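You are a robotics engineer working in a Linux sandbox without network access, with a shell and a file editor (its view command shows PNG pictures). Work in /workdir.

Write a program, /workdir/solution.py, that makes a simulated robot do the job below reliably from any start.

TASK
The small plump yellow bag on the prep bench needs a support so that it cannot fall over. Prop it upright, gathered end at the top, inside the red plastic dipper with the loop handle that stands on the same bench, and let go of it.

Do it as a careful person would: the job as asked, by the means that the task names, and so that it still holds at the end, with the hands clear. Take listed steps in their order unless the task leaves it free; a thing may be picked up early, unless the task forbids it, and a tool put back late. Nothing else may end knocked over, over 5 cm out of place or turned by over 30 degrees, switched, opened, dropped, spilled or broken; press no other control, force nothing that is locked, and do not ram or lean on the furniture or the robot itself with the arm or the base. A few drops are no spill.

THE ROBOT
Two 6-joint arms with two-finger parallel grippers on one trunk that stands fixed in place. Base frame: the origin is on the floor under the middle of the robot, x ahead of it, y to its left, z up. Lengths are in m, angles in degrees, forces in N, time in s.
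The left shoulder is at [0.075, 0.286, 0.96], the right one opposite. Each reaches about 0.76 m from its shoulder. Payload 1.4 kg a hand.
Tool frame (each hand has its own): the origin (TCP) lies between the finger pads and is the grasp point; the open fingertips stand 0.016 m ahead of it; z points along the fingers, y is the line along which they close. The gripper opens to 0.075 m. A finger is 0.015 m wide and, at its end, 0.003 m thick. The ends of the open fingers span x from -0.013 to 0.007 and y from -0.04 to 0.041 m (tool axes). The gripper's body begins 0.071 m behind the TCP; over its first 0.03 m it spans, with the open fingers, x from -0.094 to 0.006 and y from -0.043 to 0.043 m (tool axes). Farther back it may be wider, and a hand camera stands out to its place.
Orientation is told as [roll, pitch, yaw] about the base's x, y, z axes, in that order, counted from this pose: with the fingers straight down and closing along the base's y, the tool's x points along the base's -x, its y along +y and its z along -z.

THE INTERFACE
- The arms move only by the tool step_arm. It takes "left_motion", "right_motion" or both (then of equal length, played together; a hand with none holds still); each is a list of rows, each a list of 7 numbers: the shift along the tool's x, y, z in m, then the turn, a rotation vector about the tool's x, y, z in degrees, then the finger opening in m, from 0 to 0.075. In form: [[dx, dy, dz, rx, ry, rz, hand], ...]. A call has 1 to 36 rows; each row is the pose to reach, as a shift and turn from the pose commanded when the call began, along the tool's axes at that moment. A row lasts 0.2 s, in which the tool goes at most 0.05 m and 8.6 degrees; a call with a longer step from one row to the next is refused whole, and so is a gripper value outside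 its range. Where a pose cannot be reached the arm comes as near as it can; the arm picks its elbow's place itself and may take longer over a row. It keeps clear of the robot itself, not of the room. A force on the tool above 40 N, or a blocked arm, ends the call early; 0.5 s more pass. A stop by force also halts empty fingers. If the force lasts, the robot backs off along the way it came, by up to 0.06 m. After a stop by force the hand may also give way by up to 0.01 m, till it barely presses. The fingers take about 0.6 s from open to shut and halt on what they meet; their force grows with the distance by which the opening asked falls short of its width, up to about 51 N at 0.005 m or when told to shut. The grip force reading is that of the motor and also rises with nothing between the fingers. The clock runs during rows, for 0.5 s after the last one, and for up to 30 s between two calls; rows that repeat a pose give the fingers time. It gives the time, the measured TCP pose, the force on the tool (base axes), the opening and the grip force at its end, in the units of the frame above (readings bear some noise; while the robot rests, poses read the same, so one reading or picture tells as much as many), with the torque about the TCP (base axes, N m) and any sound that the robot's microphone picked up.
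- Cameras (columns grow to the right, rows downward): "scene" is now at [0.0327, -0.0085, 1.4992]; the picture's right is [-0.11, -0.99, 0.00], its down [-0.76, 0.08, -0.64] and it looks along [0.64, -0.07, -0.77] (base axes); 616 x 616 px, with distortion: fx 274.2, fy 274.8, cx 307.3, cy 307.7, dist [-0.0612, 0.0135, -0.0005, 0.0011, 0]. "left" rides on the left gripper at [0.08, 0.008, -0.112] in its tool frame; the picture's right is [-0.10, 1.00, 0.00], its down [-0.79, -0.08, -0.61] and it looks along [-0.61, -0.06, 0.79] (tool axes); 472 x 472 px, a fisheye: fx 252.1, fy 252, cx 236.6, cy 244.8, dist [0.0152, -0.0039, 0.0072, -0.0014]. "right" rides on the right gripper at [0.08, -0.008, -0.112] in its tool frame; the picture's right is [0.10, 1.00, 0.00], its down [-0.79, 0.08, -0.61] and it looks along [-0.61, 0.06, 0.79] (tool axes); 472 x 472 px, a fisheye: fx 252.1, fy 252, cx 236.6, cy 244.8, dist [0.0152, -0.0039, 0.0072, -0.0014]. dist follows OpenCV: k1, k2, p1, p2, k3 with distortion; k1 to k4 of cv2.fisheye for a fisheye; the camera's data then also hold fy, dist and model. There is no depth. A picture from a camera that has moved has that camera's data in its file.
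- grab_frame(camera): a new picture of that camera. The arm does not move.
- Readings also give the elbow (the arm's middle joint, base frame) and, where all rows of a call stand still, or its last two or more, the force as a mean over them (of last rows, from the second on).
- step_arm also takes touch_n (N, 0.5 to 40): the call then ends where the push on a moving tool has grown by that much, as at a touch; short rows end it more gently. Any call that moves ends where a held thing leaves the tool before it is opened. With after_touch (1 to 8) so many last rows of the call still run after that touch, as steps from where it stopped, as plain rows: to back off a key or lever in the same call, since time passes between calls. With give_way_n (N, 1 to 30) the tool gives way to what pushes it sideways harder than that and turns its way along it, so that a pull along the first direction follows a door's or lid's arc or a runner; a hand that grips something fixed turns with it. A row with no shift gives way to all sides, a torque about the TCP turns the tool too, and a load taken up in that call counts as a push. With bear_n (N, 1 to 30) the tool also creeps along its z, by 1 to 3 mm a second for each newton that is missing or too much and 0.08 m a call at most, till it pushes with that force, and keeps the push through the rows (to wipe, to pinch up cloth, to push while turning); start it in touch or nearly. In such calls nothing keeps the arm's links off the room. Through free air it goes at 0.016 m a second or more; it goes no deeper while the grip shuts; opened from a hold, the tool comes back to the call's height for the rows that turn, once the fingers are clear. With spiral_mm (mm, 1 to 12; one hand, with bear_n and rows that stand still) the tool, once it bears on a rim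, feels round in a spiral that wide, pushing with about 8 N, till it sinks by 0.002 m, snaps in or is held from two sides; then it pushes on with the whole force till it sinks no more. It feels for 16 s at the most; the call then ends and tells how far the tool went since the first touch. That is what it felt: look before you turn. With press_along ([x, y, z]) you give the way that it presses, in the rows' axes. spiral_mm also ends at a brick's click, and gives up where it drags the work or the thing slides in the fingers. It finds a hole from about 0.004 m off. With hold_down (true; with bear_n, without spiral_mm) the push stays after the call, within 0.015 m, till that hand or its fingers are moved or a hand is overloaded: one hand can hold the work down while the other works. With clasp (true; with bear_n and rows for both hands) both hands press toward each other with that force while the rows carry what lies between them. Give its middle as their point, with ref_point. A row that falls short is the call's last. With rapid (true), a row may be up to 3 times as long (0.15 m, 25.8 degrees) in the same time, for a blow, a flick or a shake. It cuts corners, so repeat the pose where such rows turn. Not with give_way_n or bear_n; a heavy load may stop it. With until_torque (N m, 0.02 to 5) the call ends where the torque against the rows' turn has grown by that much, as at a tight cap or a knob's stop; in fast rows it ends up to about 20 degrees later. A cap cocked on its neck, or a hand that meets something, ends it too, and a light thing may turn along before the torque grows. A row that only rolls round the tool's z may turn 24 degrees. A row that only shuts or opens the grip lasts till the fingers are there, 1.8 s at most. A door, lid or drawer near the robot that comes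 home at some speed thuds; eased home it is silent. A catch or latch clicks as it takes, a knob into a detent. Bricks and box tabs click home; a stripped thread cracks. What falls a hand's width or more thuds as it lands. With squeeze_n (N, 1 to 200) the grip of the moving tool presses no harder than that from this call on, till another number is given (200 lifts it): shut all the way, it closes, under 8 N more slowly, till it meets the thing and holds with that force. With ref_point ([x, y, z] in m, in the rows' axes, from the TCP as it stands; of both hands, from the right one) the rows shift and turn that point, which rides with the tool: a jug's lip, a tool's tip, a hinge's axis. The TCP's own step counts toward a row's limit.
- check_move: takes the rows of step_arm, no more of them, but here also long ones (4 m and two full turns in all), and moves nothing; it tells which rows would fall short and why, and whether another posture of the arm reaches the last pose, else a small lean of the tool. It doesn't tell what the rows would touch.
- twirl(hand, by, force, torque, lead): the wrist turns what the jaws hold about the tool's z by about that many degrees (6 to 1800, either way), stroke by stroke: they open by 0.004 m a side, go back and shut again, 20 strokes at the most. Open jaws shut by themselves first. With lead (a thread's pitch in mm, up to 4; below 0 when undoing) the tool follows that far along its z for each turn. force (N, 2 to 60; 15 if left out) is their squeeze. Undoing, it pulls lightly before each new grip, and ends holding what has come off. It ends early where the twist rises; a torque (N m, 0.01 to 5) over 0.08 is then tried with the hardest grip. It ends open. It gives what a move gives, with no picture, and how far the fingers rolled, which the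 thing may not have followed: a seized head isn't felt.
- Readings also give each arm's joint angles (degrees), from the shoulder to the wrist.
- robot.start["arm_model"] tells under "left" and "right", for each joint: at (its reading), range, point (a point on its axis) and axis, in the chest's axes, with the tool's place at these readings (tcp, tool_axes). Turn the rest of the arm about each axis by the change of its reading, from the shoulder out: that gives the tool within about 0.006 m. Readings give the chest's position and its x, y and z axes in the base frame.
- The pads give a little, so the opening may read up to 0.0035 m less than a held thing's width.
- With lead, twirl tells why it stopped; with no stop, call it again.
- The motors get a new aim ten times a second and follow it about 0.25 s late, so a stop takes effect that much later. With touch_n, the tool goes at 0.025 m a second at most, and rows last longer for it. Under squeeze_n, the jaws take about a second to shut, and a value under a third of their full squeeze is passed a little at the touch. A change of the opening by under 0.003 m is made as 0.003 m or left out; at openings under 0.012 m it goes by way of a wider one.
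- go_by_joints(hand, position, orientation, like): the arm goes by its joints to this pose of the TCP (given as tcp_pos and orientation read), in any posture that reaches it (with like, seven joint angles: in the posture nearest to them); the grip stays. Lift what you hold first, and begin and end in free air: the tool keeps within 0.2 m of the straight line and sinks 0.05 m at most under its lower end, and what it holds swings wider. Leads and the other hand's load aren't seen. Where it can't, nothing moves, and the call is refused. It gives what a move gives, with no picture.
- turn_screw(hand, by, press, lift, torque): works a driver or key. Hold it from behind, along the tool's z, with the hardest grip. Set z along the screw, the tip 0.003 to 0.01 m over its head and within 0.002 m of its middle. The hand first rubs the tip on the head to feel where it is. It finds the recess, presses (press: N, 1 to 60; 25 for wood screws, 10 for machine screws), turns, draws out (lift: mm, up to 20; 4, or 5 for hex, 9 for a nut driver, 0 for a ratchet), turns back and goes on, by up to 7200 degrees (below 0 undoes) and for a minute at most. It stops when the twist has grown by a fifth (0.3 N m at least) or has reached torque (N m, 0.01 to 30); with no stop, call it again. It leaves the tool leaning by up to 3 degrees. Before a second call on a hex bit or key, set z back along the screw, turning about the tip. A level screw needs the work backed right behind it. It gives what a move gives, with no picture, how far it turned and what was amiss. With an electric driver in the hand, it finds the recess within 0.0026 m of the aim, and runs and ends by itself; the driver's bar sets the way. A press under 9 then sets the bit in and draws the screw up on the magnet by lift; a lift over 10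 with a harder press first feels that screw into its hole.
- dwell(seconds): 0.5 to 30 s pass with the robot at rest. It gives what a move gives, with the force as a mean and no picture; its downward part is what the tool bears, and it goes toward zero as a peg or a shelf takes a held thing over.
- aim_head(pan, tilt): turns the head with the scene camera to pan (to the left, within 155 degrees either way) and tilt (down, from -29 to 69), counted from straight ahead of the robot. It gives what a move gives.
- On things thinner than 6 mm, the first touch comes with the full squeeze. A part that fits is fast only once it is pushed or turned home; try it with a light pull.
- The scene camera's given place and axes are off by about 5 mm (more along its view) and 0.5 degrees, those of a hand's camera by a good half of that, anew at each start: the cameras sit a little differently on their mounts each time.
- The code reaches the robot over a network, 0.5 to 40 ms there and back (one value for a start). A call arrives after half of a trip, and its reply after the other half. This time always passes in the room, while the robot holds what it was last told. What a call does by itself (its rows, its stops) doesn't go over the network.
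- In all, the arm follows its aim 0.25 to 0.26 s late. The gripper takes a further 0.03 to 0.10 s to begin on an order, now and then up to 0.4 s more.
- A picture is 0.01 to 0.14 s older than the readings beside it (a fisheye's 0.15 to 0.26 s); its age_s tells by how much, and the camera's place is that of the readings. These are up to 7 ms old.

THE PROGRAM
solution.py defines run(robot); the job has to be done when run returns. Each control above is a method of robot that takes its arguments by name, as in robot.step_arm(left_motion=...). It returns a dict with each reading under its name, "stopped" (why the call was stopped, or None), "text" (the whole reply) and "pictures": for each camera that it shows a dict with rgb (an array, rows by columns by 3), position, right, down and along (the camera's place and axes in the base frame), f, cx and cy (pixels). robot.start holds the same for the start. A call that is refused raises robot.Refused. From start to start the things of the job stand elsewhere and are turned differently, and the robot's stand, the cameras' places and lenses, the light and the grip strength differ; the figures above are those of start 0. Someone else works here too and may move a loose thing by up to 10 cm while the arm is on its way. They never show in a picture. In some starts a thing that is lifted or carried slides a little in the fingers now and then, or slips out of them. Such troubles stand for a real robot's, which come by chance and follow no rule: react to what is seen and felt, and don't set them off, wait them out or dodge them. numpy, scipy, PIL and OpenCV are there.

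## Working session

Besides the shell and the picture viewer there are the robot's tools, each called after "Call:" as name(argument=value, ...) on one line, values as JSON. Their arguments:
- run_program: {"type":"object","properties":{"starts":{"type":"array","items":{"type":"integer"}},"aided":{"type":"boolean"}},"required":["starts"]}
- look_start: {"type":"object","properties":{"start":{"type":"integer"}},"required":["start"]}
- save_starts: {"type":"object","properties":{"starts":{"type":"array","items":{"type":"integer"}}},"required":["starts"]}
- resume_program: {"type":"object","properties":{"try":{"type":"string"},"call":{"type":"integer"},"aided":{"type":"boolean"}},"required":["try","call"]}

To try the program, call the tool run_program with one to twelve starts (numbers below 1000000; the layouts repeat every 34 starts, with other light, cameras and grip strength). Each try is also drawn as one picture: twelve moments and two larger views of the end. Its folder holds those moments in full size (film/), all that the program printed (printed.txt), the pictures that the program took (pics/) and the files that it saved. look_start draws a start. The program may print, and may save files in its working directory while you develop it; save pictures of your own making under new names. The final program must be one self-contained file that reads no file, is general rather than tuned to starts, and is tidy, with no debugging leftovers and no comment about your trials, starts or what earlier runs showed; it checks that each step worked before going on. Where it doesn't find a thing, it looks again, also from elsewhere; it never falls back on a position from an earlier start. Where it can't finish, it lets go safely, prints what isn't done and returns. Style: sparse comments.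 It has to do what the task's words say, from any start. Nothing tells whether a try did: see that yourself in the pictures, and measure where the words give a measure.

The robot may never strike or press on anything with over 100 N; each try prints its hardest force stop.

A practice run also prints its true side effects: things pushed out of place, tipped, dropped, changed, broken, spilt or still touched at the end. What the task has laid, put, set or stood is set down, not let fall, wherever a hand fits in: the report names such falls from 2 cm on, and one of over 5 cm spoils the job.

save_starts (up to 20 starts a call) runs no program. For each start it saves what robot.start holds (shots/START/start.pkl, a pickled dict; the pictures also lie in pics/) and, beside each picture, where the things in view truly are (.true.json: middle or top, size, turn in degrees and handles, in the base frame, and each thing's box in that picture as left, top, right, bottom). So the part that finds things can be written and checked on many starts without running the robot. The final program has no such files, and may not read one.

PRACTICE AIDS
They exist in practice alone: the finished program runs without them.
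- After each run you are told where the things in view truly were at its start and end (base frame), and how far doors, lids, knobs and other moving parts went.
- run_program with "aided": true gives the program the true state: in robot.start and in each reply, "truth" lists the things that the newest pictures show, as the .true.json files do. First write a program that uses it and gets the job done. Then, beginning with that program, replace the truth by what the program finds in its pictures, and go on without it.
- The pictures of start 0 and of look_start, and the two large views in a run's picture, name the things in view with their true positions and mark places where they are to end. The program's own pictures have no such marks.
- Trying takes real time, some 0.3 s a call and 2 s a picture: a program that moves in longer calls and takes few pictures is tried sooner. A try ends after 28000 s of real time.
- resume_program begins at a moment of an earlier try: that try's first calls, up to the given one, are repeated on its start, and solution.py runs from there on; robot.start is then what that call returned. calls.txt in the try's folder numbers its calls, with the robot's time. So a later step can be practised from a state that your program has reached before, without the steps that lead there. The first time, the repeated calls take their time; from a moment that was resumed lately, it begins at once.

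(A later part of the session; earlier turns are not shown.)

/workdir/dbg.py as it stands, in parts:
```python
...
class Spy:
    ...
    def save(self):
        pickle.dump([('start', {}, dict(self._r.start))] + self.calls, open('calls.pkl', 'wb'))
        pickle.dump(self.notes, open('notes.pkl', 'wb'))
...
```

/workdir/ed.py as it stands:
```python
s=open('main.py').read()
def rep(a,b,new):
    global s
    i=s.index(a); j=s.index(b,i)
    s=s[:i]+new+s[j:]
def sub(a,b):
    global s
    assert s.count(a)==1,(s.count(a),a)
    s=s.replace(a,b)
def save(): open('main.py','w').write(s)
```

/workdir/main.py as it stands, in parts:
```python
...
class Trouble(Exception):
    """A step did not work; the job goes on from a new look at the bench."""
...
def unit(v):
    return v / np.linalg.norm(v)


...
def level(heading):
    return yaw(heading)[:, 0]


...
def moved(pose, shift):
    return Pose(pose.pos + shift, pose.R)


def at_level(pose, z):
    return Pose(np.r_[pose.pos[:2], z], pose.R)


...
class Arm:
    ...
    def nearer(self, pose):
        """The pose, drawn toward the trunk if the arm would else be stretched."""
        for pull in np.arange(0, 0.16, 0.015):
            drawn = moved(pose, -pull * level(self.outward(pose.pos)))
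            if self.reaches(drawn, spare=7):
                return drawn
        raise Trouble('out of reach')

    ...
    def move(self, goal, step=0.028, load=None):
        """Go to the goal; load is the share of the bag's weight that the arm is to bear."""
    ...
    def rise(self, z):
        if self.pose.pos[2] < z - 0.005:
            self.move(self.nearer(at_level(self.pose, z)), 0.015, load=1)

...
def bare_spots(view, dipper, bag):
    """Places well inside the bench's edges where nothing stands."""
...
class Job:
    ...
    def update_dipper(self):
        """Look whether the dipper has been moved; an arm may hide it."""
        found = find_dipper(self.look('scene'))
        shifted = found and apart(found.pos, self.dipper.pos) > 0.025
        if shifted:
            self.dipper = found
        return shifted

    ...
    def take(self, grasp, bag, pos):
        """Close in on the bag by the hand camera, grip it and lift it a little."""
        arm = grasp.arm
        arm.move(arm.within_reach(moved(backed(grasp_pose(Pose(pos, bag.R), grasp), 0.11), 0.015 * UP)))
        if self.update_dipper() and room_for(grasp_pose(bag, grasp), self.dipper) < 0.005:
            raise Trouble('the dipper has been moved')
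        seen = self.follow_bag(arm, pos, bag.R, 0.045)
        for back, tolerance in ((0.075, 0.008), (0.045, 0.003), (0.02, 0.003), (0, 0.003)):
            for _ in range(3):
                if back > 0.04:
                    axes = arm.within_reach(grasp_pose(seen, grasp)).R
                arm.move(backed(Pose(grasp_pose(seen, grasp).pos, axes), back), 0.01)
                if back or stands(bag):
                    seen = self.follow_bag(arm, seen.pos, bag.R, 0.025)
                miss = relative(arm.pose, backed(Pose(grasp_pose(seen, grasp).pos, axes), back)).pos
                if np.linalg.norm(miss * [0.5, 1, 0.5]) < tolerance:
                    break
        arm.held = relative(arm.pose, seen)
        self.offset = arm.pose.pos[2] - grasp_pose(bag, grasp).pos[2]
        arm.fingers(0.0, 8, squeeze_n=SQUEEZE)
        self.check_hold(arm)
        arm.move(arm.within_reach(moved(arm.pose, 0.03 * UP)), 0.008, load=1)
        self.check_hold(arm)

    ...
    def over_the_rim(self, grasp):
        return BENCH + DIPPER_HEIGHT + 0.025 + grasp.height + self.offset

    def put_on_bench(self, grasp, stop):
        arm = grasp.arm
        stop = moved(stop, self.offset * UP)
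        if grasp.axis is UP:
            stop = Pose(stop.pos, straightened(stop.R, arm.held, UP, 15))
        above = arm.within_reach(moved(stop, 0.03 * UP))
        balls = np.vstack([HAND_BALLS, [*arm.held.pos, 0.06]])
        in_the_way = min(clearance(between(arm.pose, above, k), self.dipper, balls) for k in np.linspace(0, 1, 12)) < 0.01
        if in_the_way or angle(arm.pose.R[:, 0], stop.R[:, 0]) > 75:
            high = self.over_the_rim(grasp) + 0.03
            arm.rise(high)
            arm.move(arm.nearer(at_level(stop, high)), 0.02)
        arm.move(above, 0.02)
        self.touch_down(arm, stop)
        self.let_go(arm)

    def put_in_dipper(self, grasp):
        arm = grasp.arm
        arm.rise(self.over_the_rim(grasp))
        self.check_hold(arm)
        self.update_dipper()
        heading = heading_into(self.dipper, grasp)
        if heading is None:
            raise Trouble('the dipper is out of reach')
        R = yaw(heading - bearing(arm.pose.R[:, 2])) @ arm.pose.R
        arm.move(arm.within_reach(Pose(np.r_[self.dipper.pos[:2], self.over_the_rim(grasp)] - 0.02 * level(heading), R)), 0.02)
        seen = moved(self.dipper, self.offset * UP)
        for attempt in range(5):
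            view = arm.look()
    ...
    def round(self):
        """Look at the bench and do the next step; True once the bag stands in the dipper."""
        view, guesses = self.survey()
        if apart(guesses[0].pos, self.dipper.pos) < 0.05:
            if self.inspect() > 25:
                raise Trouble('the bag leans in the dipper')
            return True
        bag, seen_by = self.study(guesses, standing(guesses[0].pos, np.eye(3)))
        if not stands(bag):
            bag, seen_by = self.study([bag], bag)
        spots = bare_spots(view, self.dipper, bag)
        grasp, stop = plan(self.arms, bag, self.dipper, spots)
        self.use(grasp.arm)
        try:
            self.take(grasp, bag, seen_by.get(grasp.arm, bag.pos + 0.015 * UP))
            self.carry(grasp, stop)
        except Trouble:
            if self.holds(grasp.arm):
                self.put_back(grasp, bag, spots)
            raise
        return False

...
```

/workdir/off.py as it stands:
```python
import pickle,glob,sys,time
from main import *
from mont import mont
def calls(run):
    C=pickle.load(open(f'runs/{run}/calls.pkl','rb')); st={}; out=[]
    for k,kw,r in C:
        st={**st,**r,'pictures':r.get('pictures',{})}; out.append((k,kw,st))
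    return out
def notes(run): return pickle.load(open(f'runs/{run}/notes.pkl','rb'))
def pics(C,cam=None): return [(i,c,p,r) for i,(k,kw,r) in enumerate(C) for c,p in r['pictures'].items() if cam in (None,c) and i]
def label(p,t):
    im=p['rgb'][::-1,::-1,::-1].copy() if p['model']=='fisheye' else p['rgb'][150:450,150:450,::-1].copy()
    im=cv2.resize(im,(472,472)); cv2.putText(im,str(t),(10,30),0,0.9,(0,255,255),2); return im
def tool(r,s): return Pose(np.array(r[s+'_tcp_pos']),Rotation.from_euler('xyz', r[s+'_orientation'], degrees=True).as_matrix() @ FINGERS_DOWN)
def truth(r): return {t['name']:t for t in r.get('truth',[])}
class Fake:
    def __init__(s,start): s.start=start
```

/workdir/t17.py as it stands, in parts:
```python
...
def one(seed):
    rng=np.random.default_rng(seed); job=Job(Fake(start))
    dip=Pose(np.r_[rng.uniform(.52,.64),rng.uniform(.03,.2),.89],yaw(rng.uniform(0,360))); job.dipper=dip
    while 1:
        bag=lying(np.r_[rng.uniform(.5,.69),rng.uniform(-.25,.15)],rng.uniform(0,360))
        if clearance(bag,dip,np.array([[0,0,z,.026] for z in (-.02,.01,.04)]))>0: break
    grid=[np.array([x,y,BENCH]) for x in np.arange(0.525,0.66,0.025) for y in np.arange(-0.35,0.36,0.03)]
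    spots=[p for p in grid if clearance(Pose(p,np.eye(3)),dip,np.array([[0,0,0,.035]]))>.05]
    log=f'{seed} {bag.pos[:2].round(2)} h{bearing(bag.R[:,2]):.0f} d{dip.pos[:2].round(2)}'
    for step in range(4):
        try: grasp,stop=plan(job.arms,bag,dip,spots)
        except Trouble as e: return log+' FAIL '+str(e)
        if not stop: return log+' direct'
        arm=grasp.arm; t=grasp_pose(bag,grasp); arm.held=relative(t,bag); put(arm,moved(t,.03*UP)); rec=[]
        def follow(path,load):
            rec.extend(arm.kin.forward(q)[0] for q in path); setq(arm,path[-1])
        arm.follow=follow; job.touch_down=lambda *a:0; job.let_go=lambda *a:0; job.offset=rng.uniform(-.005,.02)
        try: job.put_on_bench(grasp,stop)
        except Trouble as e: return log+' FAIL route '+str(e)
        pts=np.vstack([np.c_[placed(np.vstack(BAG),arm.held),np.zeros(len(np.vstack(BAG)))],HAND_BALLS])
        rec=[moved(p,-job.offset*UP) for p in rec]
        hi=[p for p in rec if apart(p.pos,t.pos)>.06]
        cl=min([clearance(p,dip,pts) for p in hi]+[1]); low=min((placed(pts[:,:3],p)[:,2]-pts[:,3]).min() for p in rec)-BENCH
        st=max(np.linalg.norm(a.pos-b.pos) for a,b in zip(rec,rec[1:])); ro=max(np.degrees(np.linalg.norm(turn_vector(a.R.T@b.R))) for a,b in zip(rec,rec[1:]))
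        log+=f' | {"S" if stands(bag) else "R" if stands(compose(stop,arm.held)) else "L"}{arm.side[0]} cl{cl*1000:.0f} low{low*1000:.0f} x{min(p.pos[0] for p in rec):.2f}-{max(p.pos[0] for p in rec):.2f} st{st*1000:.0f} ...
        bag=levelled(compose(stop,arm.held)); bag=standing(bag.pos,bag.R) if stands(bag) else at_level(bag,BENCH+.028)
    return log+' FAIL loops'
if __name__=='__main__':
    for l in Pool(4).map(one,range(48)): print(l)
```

```bash
cd /workdir && cat > e5.py <<'EOF'
from ed import *
sub('''            high = self.over_the_rim(grasp) + 0.03
            arm.rise(high)
            arm.move(arm.nearer(at_level(stop, high)), 0.02)
''','''            arm.rise(self.over_the_rim(grasp))
            arm.move(arm.nearer(at_level(stop, self.over_the_rim(grasp))), 0.02)
''')
save()
EOF
python e5.py && cat main.py dbg.py > solution.py && OMP_NUM_THREADS=1 python t17.py > o.txt; grep -c direct o.txt; grep FAIL o.txt | cut -c1-150; grep -o 'cl-\?[0-9]*' o.txt | sed 's/cl//' | sort -n | head -8 | xargs; grep -o ' x0.[0-9]*' o.txt | sort | head -8 | xargs; grep -o 'low-\?[0-9]*' o.txt | sed 's/low//' | sort -n | head -5 | xargs;  grep -o ' ro[0-9.]*' o.txt | sort | tail -2 | xargs
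sed 's/bag=lying(np.r_\[rng.uniform(.5,.69),rng.uniform(-.25,.15)\],rng.uniform(0,360))/bag=standing(np.r_[rng.uniform(.5,.72),rng.uniform(-.28,-.02)],yaw(rng.uniform(0,360)))/; s/rng.uniform(.03,.2),.89/rng.uniform(.03,.27),.89/; s/range(48)/range(160)/' t17.py > t19.py; OMP_NUM_THREADS=1 python t19.py > o2.txt; grep -c direct o2.txt; grep -c '|' o2.txt; grep '|\|FAIL' o2.txt | sed 's/ st[0-9]* ro[0-9.]*//g' | cut -c1-150
```

```text
42
0 [ 0.66 -0.24] h-97 d[0.6  0.08] FAIL no hand can take the bag where it is
2 [ 0.54 -0.23] h99 d[0.55 0.08] FAIL no hand can take the bag where it is
8 [0.65 0.1 ] h141 d[0.56 0.2 ] FAIL no hand can take the bag where it is
34 [ 0.62 -0.06] h-76 d[0.52 0.18] FAIL no hand can take the bag where it is
45 [ 0.65 -0.05] h-79 d[0.59 0.12] FAIL no hand can take the bag where it is
46 [ 0.65 -0.23] h-97 d[0.63 0.04] FAIL no hand can take the bag where it is
12 12 17 17 18 18 18 18
x0.46 x0.46 x0.47 x0.47 x0.47 x0.47 x0.47 x0.48
10 10 10 11 11
ro5.0 ro5.0
160
61
1 [ 0.71 -0.2 ] h0 d[0.58 0.26] | Sr cl114 low14 x0.55-0.71 direct
5 [ 0.56 -0.27] h0 d[0.62 0.22] | Sr cl91 low25 x0.55-0.56 direct
9 [ 0.67 -0.09] h0 d[0.62 0.1 ] | Sl cl25 low13 x0.57-0.67 direct
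10 [ 0.53 -0.15] h0 d[0.63 0.08] | Sr cl50 low18 x0.53-0.55 direct
13 [ 0.56 -0.26] h0 d[0.62 0.24] | Sr cl100 low20 x0.55-0.56 direct
14 [ 0.69 -0.11] h0 d[0.62 0.12] | Sr cl50 low16 x0.52-0.69 direct
28 [ 0.51 -0.27] h0 d[0.62 0.24] | Sl cl72 low13 x0.51-0.55 direct
31 [ 0.6 -0.1] h0 d[0.63 0.05] | Sr cl25 low30 x0.51-0.60 direct
34 [ 0.64 -0.15] h0 d[0.52 0.24] | Sr cl108 low13 x0.55-0.64 direct
37 [ 0.65 -0.2 ] h0 d[0.6  0.19] | Sr cl54 low10 x0.55-0.65 direct
41 [ 0.68 -0.06] h0 d[0.63 0.21] | Sl cl87 low22 x0.55-0.68 direct
42 [ 0.65 -0.26] h0 d[0.61 0.14] | Sr cl63 low16 x0.55-0.65 direct
45 [ 0.68 -0.15] h0 d[0.59 0.16] | Sr cl60 low15 x0.52-0.68 direct
46 [ 0.64 -0.04] h0 d[0.63 0.05] | Sr cl25 low19 x0.52-0.64 direct
48 [ 0.65 -0.11] h0 d[0.57 0.17] | Sl cl57 low20 x0.52-0.65 direct
50 [ 0.71 -0.22] h0 d[0.61 0.23] | Sr cl86 low30 x0.55-0.71 direct
57 [ 0.57 -0.18] h0 d[0.6  0.14] | Sr cl64 low24 x0.55-0.57 direct
59 [ 0.58 -0.23] h0 d[0.59 0.23] | Sr cl84 low30 x0.55-0.58 direct
61 [ 0.66 -0.17] h0 d[0.56 0.22] | Sr cl75 low10 x0.52-0.66 direct
63 [ 0.61 -0.23] h0 d[0.59 0.27] | Sr cl119 low26 x0.55-0.61 direct
66 [ 0.64 -0.16] h0 d[0.63 0.2 ] | Sr cl72 low30 x0.55-0.64 direct
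68 [ 0.64 -0.03] h0 d[0.58 0.23] | Sr cl87 low30 x0.55-0.64 direct
69 [ 0.66 -0.16] h0 d[0.59 0.16] | Sr cl76 low21 x0.55-0.66 direct
70 [ 0.71 -0.09] h0 d[0.57 0.2 ] | Sr cl85 low30 x0.55-0.71 direct
74 [ 0.65 -0.13] h0 d[0.63 0.15] | Sr cl70 low30 x0.52-0.65 direct
76 [ 0.66 -0.26] h0 d[0.62 0.27] | Sr cl78 low21 x0.55-0.66 direct
77 [ 0.57 -0.2 ] h0 d[0.61 0.16] | Sl cl55 low15 x0.55-0.57 direct
78 [ 0.68 -0.18] h0 d[0.57 0.25] | Sr cl98 low26 x0.55-0.68 direct
82 [ 0.72 -0.17] h0 d[0.64 0.24] | Sr cl110 low29 x0.55-0.72 direct
84 [ 0.69 -0.22] h0 d[0.61 0.25] | Sr cl61 low19 x0.55-0.69 direct
87 [ 0.61 -0.17] h0 d[0.59 0.22] | Sr cl75 low22 x0.55-0.61 direct
88 [ 0.65 -0.11] h0 d[0.54 0.2 ] | Sr cl79 low30 x0.55-0.65 direct
90 [ 0.59 -0.1 ] h0 d[0.56 0.19] | Sr cl73 low17 x0.55-0.59 direct
96 [ 0.61 -0.14] h0 d[0.61 0.21] | Sr cl90 low30 x0.55-0.61 direct
97 [ 0.72 -0.23] h0 d[0.6  0.13] | Sr cl81 low30 x0.52-0.72 direct
98 [ 0.56 -0.26] h0 d[0.63 0.23] | Sr cl107 low28 x0.55-0.56 direct
99 [ 0.71 -0.12] h0 d[0.58 0.17] | Sr cl75 low28 x0.55-0.71 direct
101 [ 0.63 -0.2 ] h0 d[0.63 0.12] | Sr cl55 low13 x0.55-0.63 direct
105 [ 0.61 -0.18] h0 d[0.6  0.27] | Sr cl123 low13 x0.55-0.61 direct
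107 [ 0.66 -0.15] h0 d[0.6  0.14] | Sr cl64 low25 x0.55-0.66 direct
108 [ 0.58 -0.22] h0 d[0.62 0.18] | Sr cl55 low23 x0.55-0.58 direct
110 [ 0.61 -0.22] h0 d[0.63 0.15] | Sr cl56 low30 x0.52-0.61 direct
112 [ 0.5  -0.26] h0 d[0.53 0.23] | Sr cl64 low14 x0.50-0.55 direct
115 [ 0.68 -0.28] h0 d[0.6  0.17] | Sr cl91 low19 x0.55-0.68 direct
116 [ 0.71 -0.15] h0 d[0.54 0.24] | Sr cl83 low27 x0.55-0.71 direct
124 [ 0.66 -0.11] h0 d[0.61 0.22] | Sr cl85 low30 x0.55-0.66 direct
125 [ 0.54 -0.25] h0 d[0.62 0.15] | Sr cl54 low15 x0.54-0.55 direct
126 [ 0.72 -0.25] h0 d[0.52 0.26] | Sr cl94 low15 x0.55-0.72 direct
128 [ 0.59 -0.26] h0 d[0.6  0.14] | Sr cl63 low12 x0.55-0.59 direct
129 [ 0.7  -0.08] h0 d[0.57 0.09] | Sr cl60 low12 x0.52-0.70 direct
131 [ 0.53 -0.26] h0 d[0.6  0.17] | Sr cl65 low13 x0.53-0.55 direct
132 [ 0.69 -0.06] h0 d[0.54 0.22] | Sr cl64 low22 x0.55-0.69 direct
133 [ 0.63 -0.12] h0 d[0.64 0.15] | Sr cl63 low14 x0.55-0.63 direct
134 [ 0.67 -0.2 ] h0 d[0.64 0.15] | Sr cl87 low16 x0.52-0.67 direct
136 [ 0.58 -0.06] h0 d[0.54 0.05] | Sl cl25 low11 x0.57-0.58 direct
137 [ 0.64 -0.16] h0 d[0.62 0.1 ] | Sr cl50 low21 x0.52-0.64 direct
138 [ 0.71 -0.06] h0 d[0.59 0.22] | Sr cl66 low19 x0.55-0.71 direct
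146 [ 0.57 -0.04] h0 d[0.62 0.12] | Sr cl1000 low30 x0.52-0.57 direct
148 [ 0.65 -0.18] h0 d[0.6  0.16] | Sr cl48 low14 x0.52-0.65 direct
153 [ 0.69 -0.18] h0 d[0.63 0.16] | Sr cl67 low25 x0.55-0.69 direct
155 [ 0.64 -0.22] h0 d[0.56 0.23] | Sr cl78 low30 x0.55-0.64 direct
```

Call:
resume_program(try="011_start4", call=35, aided=true)

```text
start 4: the program ran to its end; ended at 394 s after 219 calls; force stops 0; side effects: none; picture: runs/035_start4/film.png
truly, at the start (base frame, m): mung bean packet middle [0.51, -0.067, 0.857], turned -146.0 degrees; water dipper middle [0.577, 0.086, 0.845], turned -4.0 degrees
truly, at the end (base frame, m): mung bean packet middle [0.552, 0.116, 0.861], turned -1.0 degrees; dipper top [0.545, 0.126, 0.804], turned 3.0 degrees; water dipper middle [0.568, 0.127, 0.845], turned 3.0 degrees
truly, parts that move: spoon drawer slides from 0 (shut) to 315 (open) mm: 0 at the start, 0 to 0 on the way, 0 at the end; chopstick drawer slides from 0 (shut) to 315 (open) mm: 0 at the start, 0 to 0 on the way, 0 at the end
11 round TROUBLE no hand can take the bag where it is
22 round TROUBLE no hand can take the bag where it is
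33 plan lies -151 [0.63 0.06] right h 43 l 50 0.06 askew 76 [ 0.54 -0.05  0.82]
86 plan lies 30 [ 0.55 -0.04] right h 16 l 45 0.06 askew 76 [ 0.52 -0.13  0.82]
132 plan lies 102 [ 0.52 -0.13] left h 282 l 45 0.06 askew 90 [0.55 0.31 0.86]
173 plan stands [0.55 0.31] left h 47 l 45 0.076 askew 17 None
inspect 1.6
```

Call:
resume_program(try="011_start9", call=37, aided=true)

```text
start 9: the program ran to its end; ended at 291 s after 159 calls; force stops 0; side effects: none; picture: runs/036_start9/film.png
truly, at the start (base frame, m): mung bean packet middle [0.556, -0.084, 0.857], turned -155.0 degrees; water dipper middle [0.611, 0.108, 0.845], turned 117.0 degrees
truly, at the end (base frame, m): mung bean packet middle [0.645, 0.118, 0.861], turned 3.0 degrees; dipper top [0.64, 0.126, 0.804], turned 122.0 degrees
truly, parts that move: spoon drawer slides from 0 (shut) to 315 (open) mm: 0 at the start, 0 to 0 on the way, 0 at the end; utensil drawer slides from 0 (shut) to 315 (open) mm: 0 at the start, 0 to 0 on the way, 0 at the end; chopstick drawer slides from 0 (shut) to 315 (open) mm: 0 at the start, 0 to 0 on the way, 0 at the end
11 plan lies 15 [0.66 0.01] right h 15 l 45 0.035 askew 90 [ 0.53 -0.12  0.82]
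65 plan lies 95 [ 0.53 -0.1 ] left h 275 l 45 0.06 askew 90 [0.55 0.31 0.86]
109 plan stands [0.55 0.31] left h 31 l 45 0.076 askew 15 None
inspect 0.2
```

Call:
resume_program(try="011_start18", call=33, aided=true)

```text
start 18: the program ran to its end; ended at 210 s after 106 calls; force stops 0; side effects: none; picture: runs/037_start18/film.png
truly, at the start (base frame, m): mung bean packet middle [0.593, -0.132, 0.857], turned -166.0 degrees; water dipper middle [0.576, 0.114, 0.845], turned 69.0 degrees
truly, at the end (base frame, m): mung bean packet middle [0.605, 0.119, 0.861], turned 152.0 degrees; dipper top [0.598, 0.117, 0.804], turned 67.0 degrees
truly, parts that move: spoon drawer slides from 0 (shut) to 315 (open) mm: 0 at the start, 0 to 0 on the way, 0 at the end; chopstick drawer slides from 0 (shut) to 315 (open) mm: 0 at the start, 0 to 0 on the way, 0 at the end
13 plan lies 153 [0.52 0.05] left h 333 l 40 0.075 askew 90 [0.55 0.28 0.88]
58 plan stands [0.55 0.28] left h -37 l 45 0.076 askew 13 None
inspect 2.8
```

```bash
cd /workdir && cat > e6.py <<'EOF'
from ed import *
sub('''        spots = bare_spots(view, self.dipper, bag)
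''','''        self.update_dipper()
        spots = bare_spots(view, self.dipper, bag)
''')
save()
EOF
python e6.py && cat > hook.py <<'EOF'

_run1 = run
def run(robot):
    seed = int(abs(robot.start['left_tcp_pos'][1] * 1e4) + abs(robot.start['right_tcp_pos'][0] * 1e4))
    rng = np.random.default_rng(seed); mode = MODES[seed % len(MODES)]
    d = level(rng.uniform(0, 360)) * rng.uniform(0.04, 0.1); print('hook', mode, d.round(3))
    once = set()
    def fresh(k): return k not in once and not once.add(k)
    survey, study, fd, ud, fb = Job.survey, Job.study, Job.follow_dipper, Job.update_dipper, Job.follow_bag
    def survey2(self):
        view, bags = survey(self); self.blind = False
        if mode == 'A' and fresh(0): bags = [moved(b, d) for b in bags]
        return view, bags
    def study2(self, *a):
        bag, by = study(self, *a)
        if mode == 'B' and fresh(0): return moved(bag, d), {k: v + d for k, v in by.items()}
        return bag, by
    def ud2(self):
        if mode == 'C' and any(a.held for a in self.arms) and fresh(0):
            self.dipper = moved(self.dipper, d); return False
        return ud(self)
    def fd2(self, view, guess, slack):
        if mode == 'E' and slack == 0.025 and fresh(0): guess = moved(guess, 0.4 * d + 0.02 * unit(d))
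        if mode == 'F' and slack > 0.05 and (fresh(0) or fresh(1)): raise Trouble('test')
        try: return fd(self, view, guess, slack)
        except Trouble as e: print('  follow_dipper', e); raise
    Job.survey, Job.study, Job.follow_dipper, Job.update_dipper = survey2, study2, fd2, ud2
    if mode == 'D':
        f0 = find_dipper
        globals()['find_dipper'] = lambda view: f0(view) if view.fisheye else None
    _run1(robot)
MODES = 'ABCDEF'
EOF
cat main.py dbg.py hook.py > solution.py
```

```text
(no output)
```

Call:
run_program(starts=[102,103,104,105,106,107,108,109,110,111,112,113], aided=true)

```text
start 102: the program ran to its end; ended at 101 s after 74 calls; force stops 0; side effects: none; picture: runs/038_start102/film.png
truly, at the start (base frame, m): mung bean packet middle [0.534, -0.179, 0.857], turned -66.0 degrees; water dipper middle [0.532, 0.145, 0.845], turned 138.0 degrees
truly, at the end (base frame, m): mung bean packet middle [0.557, 0.124, 0.861], turned -36.0 degrees; dipper top [0.55, 0.129, 0.804], turned 138.0 degrees; water dipper middle [0.532, 0.145, 0.845], turned 138.0 degrees
truly, parts that move: spoon drawer slides from 0 (shut) to 315 (open) mm: 0 at the start, 0 to 0 on the way, 0 at the end; utensil drawer slides from 0 (shut) to 315 (open) mm: 0 at the start, 0 to 0 on the way, 0 at the end
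hook E [-0.049 -0.012  0.   ]
11 plan stands [ 0.53 -0.17] left h -45 l 50 0.077 askew 3 None
  follow_dipper the dipper has been moved
inspect 2.1

start 103: the program ran to its end; ended at 167 s after 114 calls; force stops 0; side effects: none; picture: runs/038_start103/film.png
truly, at the start (base frame, m): mung bean packet middle [0.611, -0.191, 0.857], turned -139.0 degrees; dipper top [0.587, 0.162, 0.804], turned -87.0 degrees; water dipper middle [0.588, 0.138, 0.845], turned -87.0 degrees
truly, at the end (base frame, m): mung bean packet middle [0.595, 0.163, 0.861], turned -180.0 degrees; dipper top [0.587, 0.162, 0.804], turned -87.0 degrees; water dipper middle [0.588, 0.138, 0.845], turned -87.0 degrees
truly, parts that move: spoon drawer slides from 0 (shut) to 315 (open) mm: 0 at the start, 0 to 0 on the way, 0 at the end; utensil drawer slides from 0 (shut) to 315 (open) mm: 0 at the start, 0 to 0 on the way, 0 at the end
hook B [-0.004  0.08   0.   ]
11 plan stands [ 0.61 -0.11] left h -7 l 60 0.081 askew 33 None
16 round TROUBLE the bag has been moved
24 plan stands [ 0.61 -0.19] right h 31 l 50 0.066 askew 15 [ 0.55 -0.05  0.87]
65 plan stands [ 0.54 -0.06] left h -27 l 45 0.076 askew 15 None
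inspect 2.7

start 104: the program ran to its end; ended at 91 s after 65 calls; force stops 0; side effects: none; picture: runs/038_start104/film.png
truly, at the start (base frame, m): mung bean packet middle [0.631, -0.185, 0.857], turned -25.0 degrees; dipper top [0.516, 0.093, 0.804], turned -77.0 degrees; water dipper middle [0.522, 0.07, 0.845], turned -77.0 degrees
truly, at the end (base frame, m): mung bean packet middle [0.533, 0.097, 0.861], turned 23.0 degrees; dipper top [0.516, 0.093, 0.804], turned -77.0 degrees; water dipper middle [0.522, 0.07, 0.845], turned -77.0 degrees
truly, parts that move: spoon drawer slides from 0 (shut) to 315 (open) mm: 0 at the start, 0 to 0 on the way, 0 at the end; utensil drawer slides from 0 (shut) to 315 (open) mm: 0 at the start, 0 to 0 on the way, 0 at the end
hook B [ 0.047 -0.021  0.   ]
11 plan stands [ 0.68 -0.2 ] right h -1 l 45 0.076 askew 15 None
14 round TROUBLE the bag has been moved
22 plan stands [ 0.62 -0.18] right h -3 l 45 0.076 askew 15 None
inspect 1.8

start 105: the program ran to its end; ended at 91 s after 68 calls; force stops 0; side effects: none; picture: runs/038_start105/film.png
truly, at the start (base frame, m): mung bean packet middle [0.516, -0.061, 0.857], turned 155.0 degrees; water dipper middle [0.599, 0.124, 0.845], turned 89.0 degrees
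truly, at the end (base frame, m): mung bean packet middle [0.604, 0.105, 0.861], turned 174.0 degrees; dipper top [0.599, 0.101, 0.804], turned 89.0 degrees
truly, parts that move: spoon drawer slides from 0 (shut) to 315 (open) mm: 0 at the start, 0 to 0 on the way, 0 at the end
hook E [-0.076  0.039  0.   ]
11 plan stands [ 0.52 -0.07] left h -28 l 45 0.076 askew 12 None
  follow_dipper the dipper has been moved
inspect 2.4

start 106: the program ran to its end; ended at 74 s after 58 calls; force stops 0; side effects: none; picture: runs/038_start106/film.png
truly, at the start (base frame, m): mung bean packet middle [0.51, -0.067, 0.857], turned -146.0 degrees; water dipper middle [0.577, 0.086, 0.845], turned -4.0 degrees
truly, at the end (base frame, m): mung bean packet middle [0.563, 0.092, 0.861], turned -137.0 degrees; dipper top [0.553, 0.088, 0.804], turned -4.0 degrees
truly, parts that move: spoon drawer slides from 0 (shut) to 315 (open) mm: 0 at the start, 0 to 0 on the way, 0 at the end
hook C [0.015 0.067 0.   ]
11 plan stands [ 0.51 -0.06] right h 28 l 50 0.077 askew 4 None
inspect 1.8

start 107: the program ran to its end; ended at 105 s after 77 calls; force stops 0; side effects: none; picture: runs/038_start107/film.png
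truly, at the start (base frame, m): mung bean packet middle [0.508, -0.113, 0.857], turned -96.0 degrees; water dipper middle [0.551, 0.164, 0.845], turned 66.0 degrees
truly, at the end (base frame, m): mung bean packet middle [0.547, 0.139, 0.861], turned -29.0 degrees; dipper top [0.541, 0.143, 0.804], turned 66.0 degrees; water dipper middle [0.551, 0.164, 0.845], turned 66.0 degrees
truly, parts that move: spoon drawer slides from 0 (shut) to 315 (open) mm: 0 at the start, 0 to 0 on the way, 0 at the end; utensil drawer slides from 0 (shut) to 315 (open) mm: 0 at the start, 0 to 0 on the way, 0 at the end
hook D [0.059 0.028 0.   ]
19 plan stands [ 0.51 -0.12] left h -83 l 45 0.076 askew 22 None
inspect 1.8

start 108: the program ran to its end; ended at 81 s after 59 calls; force stops 0; side effects: none; picture: runs/038_start108/film.png
truly, at the start (base frame, m): mung bean packet middle [0.626, -0.229, 0.857], turned -127.0 degrees; dipper top [0.557, 0.127, 0.804], turned -71.0 degrees; water dipper middle [0.565, 0.104, 0.845], turned -71.0 degrees
truly, at the end (base frame, m): mung bean packet middle [0.564, 0.131, 0.861], turned -125.0 degrees; dipper top [0.557, 0.127, 0.804], turned -71.0 degrees; water dipper middle [0.565, 0.104, 0.845], turned -71.0 degrees
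truly, parts that move: spoon drawer slides from 0 (shut) to 315 (open) mm: 0 at the start, 0 to 0 on the way, 0 at the end; utensil drawer slides from 0 (shut) to 315 (open) mm: 0 at the start, 0 to 0 on the way, 0 at the end
hook C [-0.042  0.037  0.   ]
11 plan stands [ 0.64 -0.23] right h 47 l 55 0.079 askew 12 None
inspect 3.2

start 109: the program ran to its end; ended at 102 s after 70 calls; force stops 0; side effects: none; picture: runs/038_start109/film.png
truly, at the start (base frame, m): mung bean packet middle [0.508, -0.139, 0.857], turned -53.0 degrees; water dipper middle [0.557, 0.039, 0.845], turned 147.0 degrees
truly, at the end (base frame, m): mung bean packet middle [0.591, 0.014, 0.861], turned -22.0 degrees
truly, parts that move: spoon drawer slides from 0 (shut) to 315 (open) mm: 0 at the start, 0 to 0 on the way, 0 at the end
hook A [0.088 0.028 0.   ]
10 round TROUBLE the bag has been moved
18 plan stands [ 0.52 -0.14] left h -43 l 45 0.076 askew 1 None
inspect 0.6

start 110: the program ran to its end; ended at 143 s after 111 calls; force stops 0; side effects: none; picture: runs/038_start110/film.png
truly, at the start (base frame, m): mung bean packet middle [0.623, -0.154, 0.857], turned -165.0 degrees; water dipper middle [0.534, 0.113, 0.845], turned 148.0 degrees
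truly, at the end (base frame, m): mung bean packet middle [0.557, 0.107, 0.861], turned -141.0 degrees; dipper top [0.554, 0.101, 0.804], turned 148.0 degrees; water dipper middle [0.534, 0.113, 0.845], turned 148.0 degrees
truly, parts that move: spoon drawer slides from 0 (shut) to 315 (open) mm: 0 at the start, 0 to 0 on the way, 0 at the end; utensil drawer slides from 0 (shut) to 315 (open) mm: 0 at the start, 0 to 0 on the way, 0 at the end
hook F [ 0.019 -0.04   0.   ]
11 plan stands [ 0.63 -0.16] right h 14 l 50 0.077 askew 1 None
54 round TROUBLE test
62 plan stands [ 0.63 -0.17] right h 13 l 50 0.077 askew 2 None
inspect 5.1

start 111: the program ran to its end; ended at 165 s after 116 calls; force stops 0; side effects: none; picture: runs/038_start111/film.png
truly, at the start (base frame, m): mung bean packet middle [0.556, -0.084, 0.857], turned -155.0 degrees; water dipper middle [0.611, 0.108, 0.845], turned 117.0 degrees
truly, at the end (base frame, m): mung bean packet middle [0.629, 0.087, 0.861], turned -179.0 degrees; dipper top [0.622, 0.087, 0.804], turned 117.0 degrees
truly, parts that move: spoon drawer slides from 0 (shut) to 315 (open) mm: 0 at the start, 0 to 0 on the way, 0 at the end; utensil drawer slides from 0 (shut) to 315 (open) mm: 0 at the start, 0 to 0 on the way, 0 at the end
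hook F [0.022 0.04  0.   ]
10 plan stands [ 0.56 -0.08] left h 3 l 50 0.077 askew 16 None
56 round TROUBLE test
64 plan stands [ 0.55 -0.08] left h -3 l 45 0.076 askew 18 None
inspect 4.3

start 112: the program ran to its end; ended at 156 s after 110 calls; force stops 0; side effects: none; picture: runs/038_start112/film.png
truly, at the start (base frame, m): mung bean packet middle [0.585, -0.105, 0.857], turned 35.0 degrees; water dipper middle [0.605, 0.161, 0.845], turned -175.0 degrees
truly, at the end (base frame, m): mung bean packet middle [0.642, 0.152, 0.861], turned -4.0 degrees; dipper top [0.629, 0.163, 0.804], turned -175.0 degrees; water dipper middle [0.605, 0.161, 0.845], turned -175.0 degrees
truly, parts that move: spoon drawer slides from 0 (shut) to 315 (open) mm: 0 at the start, 0 to 0 on the way, 0 at the end; utensil drawer slides from 0 (shut) to 315 (open) mm: 0 at the start, 0 to 0 on the way, 0 at the end
hook A [-0.04   0.033  0.   ]
10 round TROUBLE the bag has been moved
18 plan stands [ 0.58 -0.1 ] right h 31 l 50 0.066 askew 15 [0.55 0.01 0.87]
59 plan stands [0.54 0.02] left h -25 l 45 0.076 askew 11 None
inspect 0.5

start 113: the program ran to its end; ended at 222 s after 163 calls; force stops 0; side effects: none; picture: runs/038_start113/film.png
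truly, at the start (base frame, m): mung bean packet middle [0.689, -0.054, 0.857], turned 175.0 degrees; water dipper middle [0.578, 0.131, 0.845], turned -107.0 degrees
truly, at the end (base frame, m): mung bean packet middle [0.588, 0.149, 0.861], turned 171.0 degrees; dipper top [0.585, 0.154, 0.804], turned -107.0 degrees; water dipper middle [0.578, 0.131, 0.845], turned -107.0 degrees
truly, parts that move: spoon drawer slides from 0 (shut) to 315 (open) mm: 0 at the start, 0 to 0 on the way, 0 at the end
hook F [ 0.032 -0.059  0.   ]
11 plan stands [ 0.71 -0.05] right h 16 l 58 0.066 askew 16 [ 0.55 -0.08  0.87]
58 plan stands [ 0.55 -0.07] left h -27 l 45 0.076 askew 12 None
104 round TROUBLE test
112 plan stands [ 0.56 -0.06] left h -31 l 45 0.076 askew 15 None
inspect 2.8
```

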